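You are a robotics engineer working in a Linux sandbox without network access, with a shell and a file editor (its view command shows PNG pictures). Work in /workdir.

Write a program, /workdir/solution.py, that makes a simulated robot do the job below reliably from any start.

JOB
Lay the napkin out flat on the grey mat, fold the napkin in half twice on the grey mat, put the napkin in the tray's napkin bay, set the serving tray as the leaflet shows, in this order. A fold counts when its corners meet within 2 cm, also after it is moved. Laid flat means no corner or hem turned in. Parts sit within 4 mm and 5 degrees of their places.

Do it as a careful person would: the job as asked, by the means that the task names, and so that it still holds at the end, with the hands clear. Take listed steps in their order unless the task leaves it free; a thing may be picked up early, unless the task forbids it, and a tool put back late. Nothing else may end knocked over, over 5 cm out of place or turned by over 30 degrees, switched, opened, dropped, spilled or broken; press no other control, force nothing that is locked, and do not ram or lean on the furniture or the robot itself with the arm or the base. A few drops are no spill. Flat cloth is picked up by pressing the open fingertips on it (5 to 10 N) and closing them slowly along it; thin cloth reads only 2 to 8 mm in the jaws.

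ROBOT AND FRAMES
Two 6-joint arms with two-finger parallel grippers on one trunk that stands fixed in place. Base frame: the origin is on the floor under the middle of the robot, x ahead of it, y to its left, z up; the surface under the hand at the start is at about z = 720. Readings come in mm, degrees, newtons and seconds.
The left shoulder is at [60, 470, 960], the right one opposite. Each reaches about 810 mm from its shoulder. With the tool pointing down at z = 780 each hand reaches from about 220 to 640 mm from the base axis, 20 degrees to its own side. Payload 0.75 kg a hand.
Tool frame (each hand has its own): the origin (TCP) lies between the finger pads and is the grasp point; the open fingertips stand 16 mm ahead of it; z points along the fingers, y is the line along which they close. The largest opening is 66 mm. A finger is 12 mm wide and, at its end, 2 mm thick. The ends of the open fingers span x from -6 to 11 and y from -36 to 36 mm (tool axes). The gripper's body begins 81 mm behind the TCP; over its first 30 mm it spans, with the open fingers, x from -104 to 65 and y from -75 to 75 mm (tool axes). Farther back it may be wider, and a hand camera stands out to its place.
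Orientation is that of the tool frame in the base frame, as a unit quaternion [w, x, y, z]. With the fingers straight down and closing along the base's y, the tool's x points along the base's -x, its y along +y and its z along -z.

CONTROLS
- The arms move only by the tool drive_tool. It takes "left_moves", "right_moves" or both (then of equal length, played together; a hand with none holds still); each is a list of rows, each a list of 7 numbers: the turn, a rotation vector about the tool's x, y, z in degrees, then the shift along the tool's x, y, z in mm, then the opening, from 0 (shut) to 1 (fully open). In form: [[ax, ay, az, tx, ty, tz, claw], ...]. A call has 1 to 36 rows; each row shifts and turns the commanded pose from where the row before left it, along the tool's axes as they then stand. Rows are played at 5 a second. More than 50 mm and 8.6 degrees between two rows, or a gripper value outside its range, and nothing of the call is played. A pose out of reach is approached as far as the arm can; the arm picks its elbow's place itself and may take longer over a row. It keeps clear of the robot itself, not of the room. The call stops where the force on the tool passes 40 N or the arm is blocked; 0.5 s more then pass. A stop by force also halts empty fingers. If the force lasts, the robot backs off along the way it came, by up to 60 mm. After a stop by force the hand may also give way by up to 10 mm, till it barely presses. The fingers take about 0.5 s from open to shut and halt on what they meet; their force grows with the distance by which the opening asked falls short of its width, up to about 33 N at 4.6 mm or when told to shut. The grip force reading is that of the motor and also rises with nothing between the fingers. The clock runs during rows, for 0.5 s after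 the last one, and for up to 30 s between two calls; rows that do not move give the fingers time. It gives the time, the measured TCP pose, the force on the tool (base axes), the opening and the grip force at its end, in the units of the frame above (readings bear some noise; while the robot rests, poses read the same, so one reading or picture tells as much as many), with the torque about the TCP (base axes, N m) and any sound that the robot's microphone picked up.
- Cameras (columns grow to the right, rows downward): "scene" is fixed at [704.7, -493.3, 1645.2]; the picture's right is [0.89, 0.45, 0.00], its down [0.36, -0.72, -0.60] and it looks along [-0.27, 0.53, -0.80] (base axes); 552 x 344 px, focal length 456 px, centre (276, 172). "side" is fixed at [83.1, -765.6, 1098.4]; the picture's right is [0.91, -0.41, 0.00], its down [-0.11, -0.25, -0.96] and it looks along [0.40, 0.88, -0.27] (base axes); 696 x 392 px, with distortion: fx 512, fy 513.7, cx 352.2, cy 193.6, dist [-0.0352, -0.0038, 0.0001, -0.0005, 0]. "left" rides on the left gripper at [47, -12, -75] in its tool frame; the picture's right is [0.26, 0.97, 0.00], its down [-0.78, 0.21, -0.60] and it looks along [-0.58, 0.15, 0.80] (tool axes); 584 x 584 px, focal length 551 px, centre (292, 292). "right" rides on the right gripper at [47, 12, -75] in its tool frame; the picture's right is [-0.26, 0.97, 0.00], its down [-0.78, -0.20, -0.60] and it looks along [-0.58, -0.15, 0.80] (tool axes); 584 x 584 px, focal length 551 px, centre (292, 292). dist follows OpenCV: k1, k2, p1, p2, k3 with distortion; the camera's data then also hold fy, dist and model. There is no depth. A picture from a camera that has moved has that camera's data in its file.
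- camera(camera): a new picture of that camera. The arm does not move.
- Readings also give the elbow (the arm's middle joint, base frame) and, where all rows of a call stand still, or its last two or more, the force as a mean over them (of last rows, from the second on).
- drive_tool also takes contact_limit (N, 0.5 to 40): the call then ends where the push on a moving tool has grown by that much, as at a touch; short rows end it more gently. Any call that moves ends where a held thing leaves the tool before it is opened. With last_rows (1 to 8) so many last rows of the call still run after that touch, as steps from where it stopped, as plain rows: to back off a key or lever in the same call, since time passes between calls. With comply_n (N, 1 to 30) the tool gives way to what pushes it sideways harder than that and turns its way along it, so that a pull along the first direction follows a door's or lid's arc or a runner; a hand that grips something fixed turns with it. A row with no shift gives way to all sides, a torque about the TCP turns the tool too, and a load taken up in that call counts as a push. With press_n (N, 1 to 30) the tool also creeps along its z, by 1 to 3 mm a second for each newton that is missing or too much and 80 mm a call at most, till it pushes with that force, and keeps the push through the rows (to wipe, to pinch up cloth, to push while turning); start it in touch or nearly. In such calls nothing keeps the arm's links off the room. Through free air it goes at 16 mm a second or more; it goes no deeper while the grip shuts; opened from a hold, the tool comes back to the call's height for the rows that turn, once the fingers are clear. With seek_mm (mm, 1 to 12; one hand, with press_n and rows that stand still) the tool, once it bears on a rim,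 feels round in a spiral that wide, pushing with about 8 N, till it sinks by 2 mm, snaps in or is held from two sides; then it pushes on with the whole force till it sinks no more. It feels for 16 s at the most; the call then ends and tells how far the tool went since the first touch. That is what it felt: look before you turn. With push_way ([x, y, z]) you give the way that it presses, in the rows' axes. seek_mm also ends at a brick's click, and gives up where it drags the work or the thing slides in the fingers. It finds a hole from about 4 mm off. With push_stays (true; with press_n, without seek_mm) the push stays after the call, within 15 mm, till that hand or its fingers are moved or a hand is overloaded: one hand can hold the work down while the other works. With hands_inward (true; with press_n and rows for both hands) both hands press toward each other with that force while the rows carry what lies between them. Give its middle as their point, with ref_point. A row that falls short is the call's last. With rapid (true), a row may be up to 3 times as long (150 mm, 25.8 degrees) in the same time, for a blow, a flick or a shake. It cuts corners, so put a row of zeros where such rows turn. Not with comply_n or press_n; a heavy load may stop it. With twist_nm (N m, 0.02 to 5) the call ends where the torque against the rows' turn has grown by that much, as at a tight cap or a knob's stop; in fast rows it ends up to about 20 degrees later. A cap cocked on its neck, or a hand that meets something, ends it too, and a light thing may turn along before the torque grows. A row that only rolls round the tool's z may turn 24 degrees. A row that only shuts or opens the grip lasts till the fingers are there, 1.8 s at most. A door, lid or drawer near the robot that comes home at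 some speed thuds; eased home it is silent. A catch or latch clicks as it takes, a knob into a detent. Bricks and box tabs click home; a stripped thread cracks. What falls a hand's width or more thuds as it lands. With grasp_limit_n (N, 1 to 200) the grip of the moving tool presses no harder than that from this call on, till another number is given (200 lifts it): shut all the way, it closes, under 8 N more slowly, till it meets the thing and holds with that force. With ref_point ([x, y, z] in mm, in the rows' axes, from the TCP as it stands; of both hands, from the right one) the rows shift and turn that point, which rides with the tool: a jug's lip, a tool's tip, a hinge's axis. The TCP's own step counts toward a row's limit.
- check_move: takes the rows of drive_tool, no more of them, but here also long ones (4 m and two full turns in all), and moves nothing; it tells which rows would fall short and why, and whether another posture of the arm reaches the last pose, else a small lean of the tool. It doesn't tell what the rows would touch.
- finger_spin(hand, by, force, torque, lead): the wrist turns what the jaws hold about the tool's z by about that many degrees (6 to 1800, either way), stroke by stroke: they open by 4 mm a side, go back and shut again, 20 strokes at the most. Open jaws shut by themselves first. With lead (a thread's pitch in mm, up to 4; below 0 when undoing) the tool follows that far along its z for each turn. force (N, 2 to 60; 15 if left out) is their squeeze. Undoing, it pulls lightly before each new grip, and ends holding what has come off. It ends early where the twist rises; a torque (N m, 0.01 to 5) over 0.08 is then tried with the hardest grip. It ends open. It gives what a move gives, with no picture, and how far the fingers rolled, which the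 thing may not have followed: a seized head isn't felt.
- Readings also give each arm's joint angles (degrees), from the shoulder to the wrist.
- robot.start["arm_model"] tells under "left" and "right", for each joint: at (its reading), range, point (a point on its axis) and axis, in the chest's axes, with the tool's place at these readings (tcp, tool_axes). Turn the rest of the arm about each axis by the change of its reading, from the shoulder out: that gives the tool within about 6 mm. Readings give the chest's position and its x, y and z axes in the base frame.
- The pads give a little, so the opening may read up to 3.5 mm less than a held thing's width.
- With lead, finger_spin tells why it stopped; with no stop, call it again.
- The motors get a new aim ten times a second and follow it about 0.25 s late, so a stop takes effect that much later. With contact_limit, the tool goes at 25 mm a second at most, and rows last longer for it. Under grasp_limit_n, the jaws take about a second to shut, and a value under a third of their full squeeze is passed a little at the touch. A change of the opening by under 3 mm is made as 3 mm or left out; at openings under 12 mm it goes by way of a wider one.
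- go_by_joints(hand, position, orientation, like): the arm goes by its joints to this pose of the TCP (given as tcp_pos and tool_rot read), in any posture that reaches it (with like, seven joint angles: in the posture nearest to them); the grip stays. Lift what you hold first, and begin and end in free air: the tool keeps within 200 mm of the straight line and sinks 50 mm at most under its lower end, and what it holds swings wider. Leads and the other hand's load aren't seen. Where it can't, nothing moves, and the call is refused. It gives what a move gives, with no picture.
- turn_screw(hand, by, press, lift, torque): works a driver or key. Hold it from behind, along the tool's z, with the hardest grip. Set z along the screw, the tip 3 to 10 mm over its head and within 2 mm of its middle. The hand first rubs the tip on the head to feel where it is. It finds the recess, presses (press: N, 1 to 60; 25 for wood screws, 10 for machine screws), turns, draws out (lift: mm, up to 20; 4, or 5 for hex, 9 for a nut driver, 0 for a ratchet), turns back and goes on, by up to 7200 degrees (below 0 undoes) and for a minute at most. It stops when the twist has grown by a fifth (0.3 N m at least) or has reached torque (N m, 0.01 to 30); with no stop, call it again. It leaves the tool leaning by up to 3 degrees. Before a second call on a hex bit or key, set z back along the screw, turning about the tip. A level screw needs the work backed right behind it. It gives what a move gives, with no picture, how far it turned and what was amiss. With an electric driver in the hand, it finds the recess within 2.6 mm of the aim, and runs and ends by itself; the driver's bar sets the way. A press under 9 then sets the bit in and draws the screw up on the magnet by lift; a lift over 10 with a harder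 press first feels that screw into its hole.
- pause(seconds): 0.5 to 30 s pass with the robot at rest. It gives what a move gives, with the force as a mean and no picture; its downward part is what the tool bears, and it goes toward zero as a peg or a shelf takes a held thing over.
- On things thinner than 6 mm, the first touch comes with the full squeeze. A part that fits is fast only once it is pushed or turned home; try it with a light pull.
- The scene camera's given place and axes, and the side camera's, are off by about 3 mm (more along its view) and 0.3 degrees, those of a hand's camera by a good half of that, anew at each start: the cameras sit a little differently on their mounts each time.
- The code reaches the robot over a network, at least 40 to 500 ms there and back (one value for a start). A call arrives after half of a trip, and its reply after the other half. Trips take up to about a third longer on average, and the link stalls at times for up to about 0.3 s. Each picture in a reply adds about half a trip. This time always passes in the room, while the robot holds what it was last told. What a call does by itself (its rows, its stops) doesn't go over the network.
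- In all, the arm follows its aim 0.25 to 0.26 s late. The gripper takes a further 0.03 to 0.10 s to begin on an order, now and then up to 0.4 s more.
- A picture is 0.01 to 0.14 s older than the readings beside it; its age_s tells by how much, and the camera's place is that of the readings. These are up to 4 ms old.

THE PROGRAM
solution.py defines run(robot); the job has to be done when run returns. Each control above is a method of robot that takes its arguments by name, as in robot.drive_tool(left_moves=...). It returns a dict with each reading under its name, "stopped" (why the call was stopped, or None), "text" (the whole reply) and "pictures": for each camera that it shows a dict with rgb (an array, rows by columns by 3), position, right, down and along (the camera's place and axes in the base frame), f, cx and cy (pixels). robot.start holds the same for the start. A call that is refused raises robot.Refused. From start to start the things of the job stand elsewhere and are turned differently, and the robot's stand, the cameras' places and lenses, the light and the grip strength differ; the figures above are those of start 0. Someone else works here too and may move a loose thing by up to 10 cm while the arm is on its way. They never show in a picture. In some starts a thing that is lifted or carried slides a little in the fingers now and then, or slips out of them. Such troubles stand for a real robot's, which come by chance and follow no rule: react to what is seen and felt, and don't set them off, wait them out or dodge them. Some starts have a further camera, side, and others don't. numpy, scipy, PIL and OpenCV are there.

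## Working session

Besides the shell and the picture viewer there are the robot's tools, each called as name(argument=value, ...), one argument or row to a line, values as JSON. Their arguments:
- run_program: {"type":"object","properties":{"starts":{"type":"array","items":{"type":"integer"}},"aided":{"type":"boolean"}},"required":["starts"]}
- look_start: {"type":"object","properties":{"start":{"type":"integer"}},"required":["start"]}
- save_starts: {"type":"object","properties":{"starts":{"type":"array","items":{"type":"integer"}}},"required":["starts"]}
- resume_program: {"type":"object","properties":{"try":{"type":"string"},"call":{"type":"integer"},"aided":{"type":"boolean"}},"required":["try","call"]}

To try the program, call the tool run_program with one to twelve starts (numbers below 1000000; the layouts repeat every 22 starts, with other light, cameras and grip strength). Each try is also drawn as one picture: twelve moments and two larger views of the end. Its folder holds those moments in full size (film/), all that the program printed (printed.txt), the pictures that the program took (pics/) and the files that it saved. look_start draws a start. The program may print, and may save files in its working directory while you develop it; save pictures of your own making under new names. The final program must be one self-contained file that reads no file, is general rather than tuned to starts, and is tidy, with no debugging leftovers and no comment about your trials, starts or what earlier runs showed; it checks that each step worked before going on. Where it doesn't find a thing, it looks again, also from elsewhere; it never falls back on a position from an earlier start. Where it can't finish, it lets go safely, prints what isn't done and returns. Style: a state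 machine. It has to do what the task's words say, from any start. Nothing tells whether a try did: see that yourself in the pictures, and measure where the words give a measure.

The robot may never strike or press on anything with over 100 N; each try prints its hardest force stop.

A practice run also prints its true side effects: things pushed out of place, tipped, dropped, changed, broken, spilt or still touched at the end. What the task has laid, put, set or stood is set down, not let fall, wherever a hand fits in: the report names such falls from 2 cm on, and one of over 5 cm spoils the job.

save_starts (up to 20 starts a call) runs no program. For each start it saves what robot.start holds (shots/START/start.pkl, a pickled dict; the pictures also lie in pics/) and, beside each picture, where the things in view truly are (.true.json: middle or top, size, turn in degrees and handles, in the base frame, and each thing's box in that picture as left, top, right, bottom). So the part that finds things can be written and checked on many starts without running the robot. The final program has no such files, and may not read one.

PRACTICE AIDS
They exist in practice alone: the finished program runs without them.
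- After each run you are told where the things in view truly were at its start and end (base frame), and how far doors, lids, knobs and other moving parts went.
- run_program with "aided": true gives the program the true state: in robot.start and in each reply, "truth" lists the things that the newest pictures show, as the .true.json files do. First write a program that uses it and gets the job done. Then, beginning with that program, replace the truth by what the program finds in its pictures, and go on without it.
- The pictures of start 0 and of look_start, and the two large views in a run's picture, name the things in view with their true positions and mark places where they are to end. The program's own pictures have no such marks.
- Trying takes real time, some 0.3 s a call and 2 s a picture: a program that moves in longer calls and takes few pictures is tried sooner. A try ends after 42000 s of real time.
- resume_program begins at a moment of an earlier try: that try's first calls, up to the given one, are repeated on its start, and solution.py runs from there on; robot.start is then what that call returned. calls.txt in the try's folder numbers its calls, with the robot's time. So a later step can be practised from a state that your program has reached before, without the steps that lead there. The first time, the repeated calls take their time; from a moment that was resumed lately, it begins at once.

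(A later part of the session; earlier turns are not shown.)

```bash
cd /workdir && cat src/a_core.py
```

```text
"""Lay out and fold a napkin, put it in the tray's bay and set the condiment tray.

Lengths are in mm and angles in degrees; places are in the robot's base frame.
"""
import warnings

import cv2
import numpy as np
from scipy import ndimage
from scipy.optimize import least_squares
from scipy.spatial.transform import Rotation

TABLE = 720.0
UP = np.array([0.0, 0.0, 1.0])


class Trouble(Exception):
    """A step did not work out."""


# ---------------------------------------------------------------- geometry

def turn(*vector):
    return Rotation.from_rotvec(np.ravel(vector), degrees=True).as_matrix()


def turn_vector(matrix):
    return Rotation.from_matrix(matrix).as_rotvec(degrees=True)


def turn_between(a, b):
    axis = np.cross(a, b)
    return turn(unit(axis) * np.degrees(np.arctan2(norm(axis), np.dot(a, b))))


def norm(v):
    return np.linalg.norm(v, axis=-1)


def unit(v):
    v = np.asarray(v, float)
    return v / np.maximum(norm(v), 1e-9)[..., None]


def heading(angle):
    return np.array([np.cos(np.radians(angle)), np.sin(np.radians(angle)), 0.0])


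def bearing(v):
    return np.degrees(np.arctan2(v[1], v[0]))


def wrap(angle, period=360.0):
    return (angle + period / 2) % period - period / 2


def at(p, z):
    return np.array([p[0], p[1], z], float)


def ease(t):
    return t * t * (3 - 2 * t)


# -------------------------------------------------------------------- arms

JAW = 66.0          # widest opening
TIP = 16.0          # the fingertips stand this far ahead of the TCP
ROLL = 168.0        # the wrist rolls this far either way
FINGERS_DOWN = np.diag([-1.0, 1.0, -1.0])
CAMERA_PLACE, CAMERA_SIGHT = np.array([47.0, -12.0, -75.0]), np.array([-0.58, 0.15, 0.80])


def facing(yaw, lean=0.0, side=0.0):
    """Tool axes with the fingers down and closing across yaw, then leaning toward it and to its left."""
    return turn(0, 0, yaw) @ turn(side, -lean, 0) @ FINGERS_DOWN


class Arm:
    """Kinematics of one arm, with the offsets between its motors and its links."""

    LINKS = np.array([[0, 0, 0], [60, 0, 300], [0, 0, 300], [0, 0, 0], [0, 0, 0], [0, 0, 200]], float)
    MOVING = [0, 1, 3, 4, 5, 6]
    GIVE = np.array([0, 1.75, 2.1, 0, 0, 0]) * 1e-4     # degrees for each N mm
    BENCH = np.array([208.0, 615.0, 836.0])     # a corner of the bench that the arms stand on
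    HAND = np.array([[0, 0, 16, 26], [0, 0, -40, 26], [-30, 0, -96, 44], [0, 0, -96, 38], [0, 0, -150, 14],
                     [0, 0, -200, 10], [0, 60, -96, 24], [0, -60, -96, 24]], float)  # balls round the hand: place in tool axes, radius

    def __init__(self, name, start):
        model = start["arm_model"][name]
        self.name, self.side = name, 1 if name == "left" else -1
        self.shoulder = np.array(model["point"][1]) + start["chest position"]
        s = model["axis"][0][2]
        self.axes = np.array([[0, 0, s], [0, 1, 0], [0, 1, 0], [0, 0, s], [0, 1, 0], [0, 0, s]], float)
        self.limits = np.array(model["range"])[self.MOVING]
        self.offsets = np.zeros(6)
        self.mount = np.zeros(6)
        self.lag = np.zeros(6)
        self.read(start)
        self.command = self.read_pose
        self.opening = min(self.width, JAW)

    def read(self, reply):
        w, x, y, z = reply[self.name + "_tool_rot"]
        self.read_pose = (np.array(reply[self.name + "_tcp_pos"]), Rotation.from_quat([x, y, z, w]).as_matrix())
        self.joints = np.array(reply[self.name + "_joint angles"])[self.MOVING]
        self.width = reply[self.name + "_grip_width"]
        self.force = np.array(reply.get(self.name + "_mean force", reply[self.name + "_force"]))

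    def chain(self, q):
        """The tool's pose, and each joint's axis and place."""
        p, R, axes, places = self.shoulder, np.eye(3), [], []
        for axis, link, angle in zip(self.axes, self.LINKS, q):
            axes.append(R @ axis)
            places.append(p)
            R = R @ turn(axis * angle)
            p = p + R @ link
        return p, R, np.array(axes), np.array(places)

    def solve(self, p, R, near=np.zeros(6)):
        """Joint angles for a pose, elbow up and forearm rolled as in near; None if it is too far or too near."""
        wrist = p - R @ self.LINKS[5] - self.shoulder
        upper, fore, far = norm(self.LINKS[1]), norm(self.LINKS[2]), norm(wrist)
        if not 60 < far < upper + fore - 2:
            return None
        crank = np.degrees(np.arctan2(self.LINKS[1, 0], self.LINKS[1, 2]))
        lean = np.degrees(np.arctan2(norm(wrist[:2]), wrist[2])
                          - np.arccos((upper ** 2 + far ** 2 - fore ** 2) / (2 * upper * far)))
        bend = np.degrees(np.arccos((far ** 2 - upper ** 2 - fore ** 2) / (2 * upper * fore)))
        rest = (turn(0, 0, bearing(wrist)) @ turn(0, lean + bend, 0)).T @ R
        s = self.axes[0, 2]
        roll = s * near[3] + wrap(bearing(rest[:, 2]) - s * near[3], 180)
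        rest = turn(0, 0, -roll) @ rest
        pitch = np.degrees(np.arctan2(rest[0, 2], rest[2, 2]))
        spin = bearing((turn(0, -pitch, 0) @ rest)[:, 0])
        return np.array([s * bearing(wrist), lean - crank, bend + crank, s * roll, pitch, s * spin])

    def reaches(self, p, R, spare=1.0):
        q, margin = self.solve(p, R), spare * np.array([2, 2, 2, 5, 5, 5])
        if q is None or not 23 + margin[2] < q[2] < 155 - margin[2]:
            return False
        hand = p + self.HAND[:, :3] @ R.T
        if np.any(norm(np.maximum(np.abs(hand) - self.BENCH, 0)) < self.HAND[:, 3] + 4 * spare):
            return False
        q = q - self.offsets
        return bool(np.all(q > self.limits[:, 0] + margin) and np.all(q < self.limits[:, 1] - margin))

    def line(self, first, p, R):
        """Joint angles that take the TCP straight from a posture to a pose, without swinging the wrist over."""
        last = self.solve(p, R)
        if last is None:
            raise Trouble(f"the {self.name} hand cannot reach {np.round(p)}")
        ends = np.array([[*place, *self.stance(place, axes)] for place, axes in (self.chain(first)[:2], (p, R))])
        keys = np.linspace(*ends, 13)
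        try:
            q = [first]
            for key in keys[1:-1]:
                q.append(self.solve(key[:3], self.nearest_attitude(key[:3], *key[3:], spare=0.0), q[-1]))
            q = np.array(q + [self.solve(p, R, q[-1])])
            steps = np.abs(np.diff(q[:, 3:], axis=0))
            if (steps.max() < 40 and np.abs(q[:, 3]).max() < 140 and np.abs(q[:, 5]).max() < 174
                    and steps[np.abs(q[1:, 4]) < 8, 0].sum() < 6):
                return q
        except Trouble:
            pass
        if abs(last[4]) < 3:
            last[3], last[5] = first[3], np.clip(last[3] + last[5] - first[3], -ROLL, ROLL)
        q = np.linspace(first, last, 13)
        share = np.concatenate([[0], np.cumsum(np.clip(np.abs(q[1:, 4] + q[:-1, 4]) / 2 - 6, 0.01, 15))])
        rolled = first[3] + (last[3] - first[3]) * share / share[-1]
        q[:, 3], q[:, 5] = rolled, np.clip(q[:, 5] + q[:, 3] - rolled, -174, 174)
        for joints, key in zip(q[1:-1], keys[1:-1]):
            for _ in range(4):
                here, _, axes, places = self.chain(joints)
                step = np.linalg.lstsq(np.cross(axes[:3], here - places[:3]).T, key[:3] - here, rcond=0.05)[0]
                joints[:3] = np.clip(joints[:3] + np.clip(np.degrees(step), -15, 15), [-170, -100, 25], [170, 68, 153])
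        return q

    def yielding(self, q, newtons):
        """How far beyond a posture the soft joints must be sent to press down that hard in it."""
        p, _, axes, places = self.chain(q)
        return (np.cross(p - places, -UP) * axes).sum(1) * self.GIVE * newtons

    def error(self, q, offsets=None):
        """The shift and turn that take a read pose to the true one."""
        p, R = self.chain(q)[:2]
        true_p, true_R = self.chain(q + (self.offsets if offsets is None else offsets))[:2]
        change = true_R @ R.T
        return true_p - change @ p, change

    @property
    def pose(self):
        shift, change = self.error(self.joints)
        return shift + change @ self.read_pose[0], change @ self.read_pose[1]

    @property
    def place(self):
        return self.pose[0]

    @property
    def tips(self):
        p, R = self.pose
        return p + R[:, 2] * TIP

    @property
    def holds(self):
        return self.opening == 0 and self.width > 0.25

    def azimuth(self, p):
        return bearing(np.asarray(p[:2]) - self.shoulder[:2])

    def attitude(self, p, lean=0.0, roll=0.0, side=0.0):
        """Fingers down, rolled about themselves, then leaning away from the shoulder and to its left."""
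        return facing(self.azimuth(p), lean, side) @ turn(0, 0, -roll)

    def stance(self, p, R):
        """The lean, roll and side that attitude() takes for this pose."""
        local = turn(0, 0, -self.azimuth(p)) @ R
        swing = turn_between(-UP, local[:, 2])
        side, back, _ = turn_vector(swing)
        return -back, bearing((swing.T @ local @ FINGERS_DOWN)[:, 0]), side

    def nearest_attitude(self, p, lean, roll, side=0.0, spare=1.0):
        """The attitude, with its lean changed as little as the arm's reach demands."""
        for change in sorted(range(-70, 71), key=abs):
            R = self.attitude(p, lean + change, roll, side)
            if self.reaches(p, R, spare):
                return R
        raise Trouble(f"the {self.name} hand cannot reach {np.round(p)}")

    def aim(self, p, lean=0.0, yaw=None, opening=None):
        """A stop for Body.go(); with the fingers down the camera looks toward yaw and they close across it."""
        return self.rolled(p, lean, 0.0 if yaw is None else np.clip(wrap(yaw - self.azimuth(p)), -ROLL, ROLL), opening)

    def rolled(self, p, lean, roll, opening=None):
        p = np.asarray(p, float)
        return p, self.nearest_attitude(p, lean, roll), opening

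    def handy(self, p, yaw):
        """Of yaw and its opposite, the one that rolls the wrist less."""
        return self.azimuth(p) + wrap(yaw - self.azimuth(p), 180)

    def poised(self, spot, R, opening=None):
        """A stop with the fingertips on a spot, leaning away from R as little as the reach demands."""
        out = np.cross(heading(self.azimuth(spot)), UP)
        for lean in sorted(range(-30, 61, 2), key=abs):
            axes = turn(out * lean) @ R
            if self.reaches(spot - axes[:, 2] * TIP, axes, 1.5):
                return spot - axes[:, 2] * TIP, axes, opening
        raise Trouble(f"the {self.name} hand cannot reach {np.round(spot)}")

    def standing(self, spot, yaw, lean=0.0):
        """Tool axes with both fingertips on a spot, closing across yaw and leaning as near to lean as may be."""
        for change in sorted(range(-44, 45, 2), key=abs):
            R = facing(yaw, lean + change)
            if all(self.reaches(spot - R[:, 2] * TIP + rise * UP, R, spare) for rise, spare in ((-24, 0), (0, 1.5), (50, 1.5))):
                return R
        raise Trouble(f"the {self.name} hand cannot stand at {np.round(spot)}")

    def pointing(self, p, yaw, lean, opening=None):
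        """A stop with the fingers as near to that yaw and lean as the reach allows."""
        ways = [(way, change) for way in np.linspace(yaw, self.azimuth(p), 6) for change in range(-30, 22, 3)]
        for way, change in sorted(ways, key=lambda option: abs(option[0] - yaw) + abs(option[1])):
            if self.reaches(p, facing(way, lean + change)):
                return p, facing(way, lean + change), opening
        raise Trouble(f"the {self.name} hand cannot reach {np.round(p)}")

    def within_reach(self, x, radius):
        """The spot on the table at that x and that far from the shoulder, toward the other arm."""
        across = np.sqrt(radius ** 2 - (x - self.shoulder[0]) ** 2)
        return np.array([x, self.shoulder[1] - self.side * across, TABLE])

    def overlooking(self, spot, height):
        """A stop from which the camera looks down at a spot, as steeply as the arm allows."""
        out = heading(self.azimuth(spot))
        ways = [(slant, share) for slant in range(0, 66, 3) for share in (1.0, 0.88, 0.76)]
        for slant, share in sorted(ways, key=lambda way: way[0] - 200 * way[1]):
            stop = self.sighting(spot + height * share * (turn(np.cross(out, UP) * slant) @ UP), spot, bearing(out))
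            if stop:
                return stop
        raise Trouble(f"the {self.name} camera cannot look at {np.round(spot)}")

    def sighting(self, eye, target, yaw=None):
        """A stop that puts the hand's camera at eye, looking at target; None if it is out of reach."""
        mirror = np.array([1, self.side, 1])
        way = unit(np.asarray(target, float) - eye)
        yaw = bearing(way) if yaw is None else yaw
        tilt = np.degrees(np.arctan2(way @ heading(yaw), -way[2]))
        R = facing(yaw, tilt - 36)
        R = turn_between(R @ (CAMERA_SIGHT * mirror), way) @ R
        p = eye - R @ (CAMERA_PLACE * mirror)
        return (p, R, JAW) if self.reaches(p, R) else None


# ---------------------------------------------------------------- pictures

FINGER_SHAPES = ([[0, 118], [135, 105], [132, 195], [0, 435]],
                 [[445, 245], [472, 192], [584, 255], [584, 584], [505, 584]])


class View:
    """A picture with its camera; a hand camera's place follows the arm's calibration."""

    def __init__(self, name, picture, arm=None):
        self.name, self.arm, self.rgb = name, arm, np.asarray(picture["rgb"])
        self.focal = np.array([picture["f"], picture.get("fy", picture["f"])])
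        self.centre = np.array([picture["cx"], picture["cy"]])
        self.bulge = np.array(picture.get("dist", [0.0, 0.0]))[:2]
        u, _, v = np.linalg.svd(np.array([picture["right"], picture["down"], picture["along"]]).T)
        self.given = (np.array(picture["position"], float), u @ v)
        self.joints = arm.joints if arm else None
        self.width = arm.width if arm else None
        self.locate()

    def located(self, offsets, mount):
        p, R = self.given
        shift, change = self.arm.error(self.joints, offsets)
        return shift + change @ (p + R @ mount[3:]), change @ R @ turn(mount[:3])

    def locate(self):
        self.eye, self.axes = self.located(self.arm.offsets, self.arm.mount) if self.arm else self.given

    def project(self, points):
        """Pixel indices of points; those behind the camera land far outside."""
        c = (np.asarray(points, float) - self.eye) @ self.axes
        x = np.where(c[..., 2:] > 1, c[..., :2] / np.maximum(c[..., 2:], 1), 50.0)
        r2 = np.minimum((x ** 2).sum(-1, keepdims=True), 1.5)
        return x * (1 + self.bulge[0] * r2 + self.bulge[1] * r2 ** 2) * self.focal + self.centre - 0.5

    def own_rays(self, pixels):
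        x = seen = (np.asarray(pixels, float) + 0.5 - self.centre) / self.focal
        for _ in range(4):
            r2 = (x ** 2).sum(-1, keepdims=True)
            x = seen / (1 + self.bulge[0] * r2 + self.bulge[1] * r2 ** 2)
        return unit(np.concatenate([x, np.ones_like(x[..., :1])], -1))

    def on_level(self, pixels, z):
        rays = self.own_rays(pixels) @ self.axes.T
        return self.eye + rays * ((z - self.eye[2]) / np.minimum(rays[..., 2:], -1e-3))

    def shows(self, image, points):
        """What an image of this view holds at a grid of points; NaN where they are not seen."""
        image = image.astype(np.float32)
        image[self.free() == 0] = np.nan
        return cv2.remap(image, self.project(points).astype(np.float32), None, cv2.INTER_LINEAR,
                         borderValue=(np.nan,) * 3)

    def free(self):
        """The part of the picture that the open fingers leave free."""
        mask = np.ones(self.rgb.shape[:2], np.uint8)
        if self.arm:
            for shape in FINGER_SHAPES:
                cv2.fillPoly(mask, [np.array(shape)], 0)
            mask = cv2.erode(mask if self.name == "left" else mask[:, ::-1].copy(), np.ones((11, 11), np.uint8))
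        return mask


# ------------------------------------------------------------------ motion

class Body:
    """Both arms and the cameras, moved in true poses."""

    ROW_MM, ROW_DEGREES, ROWS = 46.0, 7.9, 36

    def __init__(self, robot):
        self.robot = robot
        self.left, self.right = Arm("left", robot.start), Arm("right", robot.start)
        self.arms = (self.left, self.right)

    def other(self, arm):
        return self.right if arm is self.left else self.left

    def take(self, reply):
        for arm in self.arms:
            arm.read(reply)
        return reply

    def view(self, camera):
        arm = camera if isinstance(camera, Arm) else None
        name = arm.name if arm else camera
        return View(name, self.robot.camera(camera=name)["pictures"][name], arm)

    def wait(self, seconds):
        self.take(self.robot.pause(seconds=seconds))

    def drive(self, aims, **options):
        """Play rows through the aims, {arm: [(place, axes, opening), ...]} as the motors read them.

        Returns why they were cut short, or None.
        """
        count = len(next(iter(aims.values())))
        for first in range(0, count, self.ROWS):
            moves = {}
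            for arm, poses in aims.items():
                rows = moves[arm.name + "_moves"] = []
                for p, R, opening in poses[first:first + self.ROWS]:
                    last_p, last_R = arm.command
                    row = [*turn_vector(last_R.T @ R), *(last_R.T @ (p - last_p)), np.clip(opening / JAW, 0, 1)]
                    rows.append([float(v) for v in row])
                    arm.command, arm.opening = (p, R), opening
            reply = self.take(self.robot.drive_tool(**moves, **options))
            stopped = reply["stopped"] or next((key for key in reply if "out of reach" in key), None)
            if stopped or "press_n" in options:
                for arm in aims:
                    arm.command = arm.read_pose
            if stopped:
                return stopped
        return None

    def follow(self, curves, speed=200.0, **options):
        """Move along curves, {arm: t -> (joint angles, opening)} with t from 0 to 1, at up to speed mm/s."""
        gaps = {}
        for arm, curve in curves.items():
            p, R = arm.chain(curve(0)[0] - arm.offsets)[:2]
            gaps[arm] = arm.command[0] - p, turn_vector(arm.command[1] @ R.T)

        def aims_at(arm, times):
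            for t in times:
                q, opening = curves[arm](t)
                p, R = arm.chain(q - arm.offsets)[:2]
                left = max(0.0, 1 - 4 * t)
                yield p + gaps[arm][0] * left, turn(gaps[arm][1] * left) @ R, opening

        fine = np.linspace(0, 1, 61)
        effort = np.zeros(len(fine) - 1)
        for arm, curve in curves.items():
            poses = list(aims_at(arm, fine))
            effort = np.maximum(effort, np.abs(np.diff([curve(t)[0] for t in fine], axis=0)).max(1) / 14)
            effort = np.maximum(effort, [max(norm(b[0] - a[0]) / min(speed / 5, self.ROW_MM),
                                             norm(turn_vector(a[1].T @ b[1])) / self.ROW_DEGREES)
                                         for a, b in zip(poses, poses[1:])])
        done = np.concatenate([[0], np.cumsum(effort + 1e-6)])
        ramp = 2 if done[-1] > 2 else 0
        for count in range(int(np.ceil(done[-1])) + ramp, 400):
            steps = np.minimum(np.minimum(np.arange(count) + 1, count - np.arange(count)), ramp + 1)
            times = np.interp(np.cumsum(steps) / steps.sum() * done[-1], done, fine)
            aims = {arm: list(aims_at(arm, times)) for arm in curves}
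            if all(norm(b[0] - a[0]) < 49.5 and norm(turn_vector(a[1].T @ b[1])) < 8.5
                   for arm, poses in aims.items() for a, b in zip([arm.command] + poses, poses)):
                return self.drive(aims, **options)
        raise Trouble("no smooth way was found for the arm")

    def route(self, arm, *stops):
        """A curve from here through stops (place, axes, opening); None keeps a value."""
        joints, openings = [arm.joints + arm.offsets], [arm.opening]
        for p, R, opening in stops:
            if R is None:
                R = arm.nearest_attitude(p, *arm.stance(*arm.chain(joints[-1])[:2]))
            joints += list(arm.line(joints[-1], p, R)[1:])
            openings.append(openings[-1] if opening is None else opening)
        table = np.column_stack([joints, np.interp(np.linspace(0, 1, len(joints)), np.linspace(0, 1, len(openings)), openings)])

        def curve(t):
            row = np.array([np.interp(t, np.linspace(0, 1, len(table)), column) for column in table.T])
            return row[:6], row[6]
        return curve

    def move(self, stops, **options):
        """Take arms through their stops, {arm: [stop, ...]}; a way that falls short is taken up again."""
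        for _ in range(3):
            stopped = self.follow({arm: self.route(arm, *way) for arm, way in stops.items()}, **options)
            if not stopped:
                return
            if "out of reach" not in stopped:
                raise Trouble(stopped)
            stops = {arm: way[-1:] for arm, way in stops.items()}
        raise Trouble("an arm did not get where it was sent")

    def go(self, arm, *stops, **options):
        self.move({arm: stops}, **options)

    def go_both(self, left_stops, right_stops, **options):
        self.move({self.left: left_stops, self.right: right_stops}, **options)

    def grip(self, arm, opening, rows=1, **options):
        return self.drive({arm: [(*arm.command, w) for w in np.linspace(arm.opening, opening, rows + 1)[1:]]},
                          **options)

    def shift(self, arm, by, rows=1, **options):
        """Move the command by a true shift, leaving the joints' lag as it is."""
        p, R = arm.command
        by = arm.error(arm.joints)[1].T @ np.asarray(by, float)
        return self.drive({arm: [(p + by * (k + 1) / rows, R, arm.opening) for k in range(rows)]}, **options)

    def settle(self, arm, p, R=None, within=1.5, tries=3):
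        """Work off what the soft joints lag behind a pose."""
        for _ in range(tries):
            here, axes = arm.pose
            twist = np.zeros(3) if R is None else turn_vector(R @ axes.T)
            if norm(p - here) < within and norm(twist) < within / 2:
                break
            step = (p - here) * min(1.0, 20 / max(norm(p - here), 1e-6))
            if self.drive({arm: [(arm.command[0] + step, turn(np.clip(twist, -3, 3)) @ arm.command[1], arm.opening)]}):
                break

    def bear(self, arm, poses, newtons):
        """Press the fingertips down through poses (place of the tips, axes, opening)."""
        aims = []
        for tips, R, opening in poses:
            q = arm.solve(tips - R[:, 2] * TIP, R, arm.joints)
            aims.append((*arm.chain(q + arm.yielding(q, newtons) + arm.lag - arm.offsets)[:2], opening))
        return self.drive({arm: aims})

    def touch(self, arm, spot, R, opening, within=2.0):
        """Set the fingertips down on a spot; returns the spot at the height at which they met it."""
        over, miss = spot - R[:, 2] * TIP, np.zeros(3)
        self.go(arm, (over + 50 * UP, R, opening), (over + 20 * UP, R, opening), speed=160)
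        for tries_left in (2, 1, 0):
            for height in (14, 7):
                self.settle(arm, over + height * UP - miss, R, within=1.0, tries=1)
            if arm.tips[2] > spot[2] + 11:
                self.settle(arm, over + 7 * UP - miss, R, within=1.0, tries=1)
            arm.lag = arm.solve(*arm.command, arm.joints) - arm.solve(*arm.read_pose, arm.joints)
            self.bear(arm, [(spot - miss + UP * z, R, opening) for z in (3, 0, 0)], 2)
            for _ in range(4):
                height = arm.tips[2]
                self.bear(arm, [(at(spot - miss, height), R, opening)], 4)
                if height - arm.tips[2] < 1.2:
                    break
            off = at(arm.tips - spot, 0)
            if not tries_left or abs(off @ R[:, 1]) < within and norm(off) < 2.5 * within:
                return at(spot - miss, arm.tips[2])
            miss = miss + 0.6 * off
            self.go(arm, (over + 30 * UP, R, opening))

    def pinch(self, arm, spot, R, opening, newtons=5.0, within=2.0):
        """Gather flat cloth between the fingertips."""
        spot = self.touch(arm, spot, R, opening, within)
        widths = [opening, *np.linspace(opening, 0, 2 + int(opening / 5))]
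        for _ in range(3):
            if not self.bear(arm, [(spot, R, width) for width in widths], newtons):
                break
            widths = np.linspace(arm.width, 0, 2 + int(arm.width / 5))
        log('   pinch', spot, 'tips', arm.tips - spot, 'w', arm.width, 'F', arm.force)  #D
        if not arm.holds:
            self.let_go(arm)
            raise Trouble("the fingers gathered no cloth")

    def slide(self, arm, spot, goal, yaw, turned=0.0):
        """Press the open fingertips on cloth and take it along to the goal, on an arc if it is to turn."""
        way, shares = at(goal - spot, 0), ease(np.linspace(0, 1, 4 + int(max(norm(goal - spot) / 18, abs(turned) / 3.5))))
        first, last = arm.standing(spot, yaw - turned / 2), arm.standing(goal, yaw + turned / 2)
        spot = self.touch(arm, spot, first, 40, within=6)
        chords = shares * np.sinc(shares * turned / 360) / np.sinc(turned / 360)
        self.bear(arm, [(spot + turn(0, 0, (t - 1) * turned / 2) @ way * chord, turn(turn_vector(last @ first.T) * t) @ first, 40)
                        for t, chord in zip(shares, chords)], 6)
        self.go(arm, (arm.place + 60 * UP, None, None))

    def smooth_out(self, arm, way):
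        """Set pinched cloth down that way on, and stroke it flat with the opening fingers."""
        tips, R = arm.tips, arm.pose[1]
        spot, arm.lag = at(tips + way, TABLE), np.zeros(6)
        self.go(arm, (spot - way * 0.4 + 12 * UP - R[:, 2] * TIP, R, None), speed=80)
        self.bear(arm, [(spot, R, 0)], 1)
        self.bear(arm, [(spot, R, opening) for opening in (0, 14, 28, 42)], 3)
        self.go(arm, (arm.place + 90 * UP, None, None))

    def let_go(self, arm, back=(0, 0, 0)):
        """Open a little, so that the fingers take no cloth along, and rise."""
        self.grip(arm, 24, 2)
        self.go(arm, (arm.place + back + 20 * UP, None, None), (arm.place + back + 90 * UP, None, JAW), speed=140)
```

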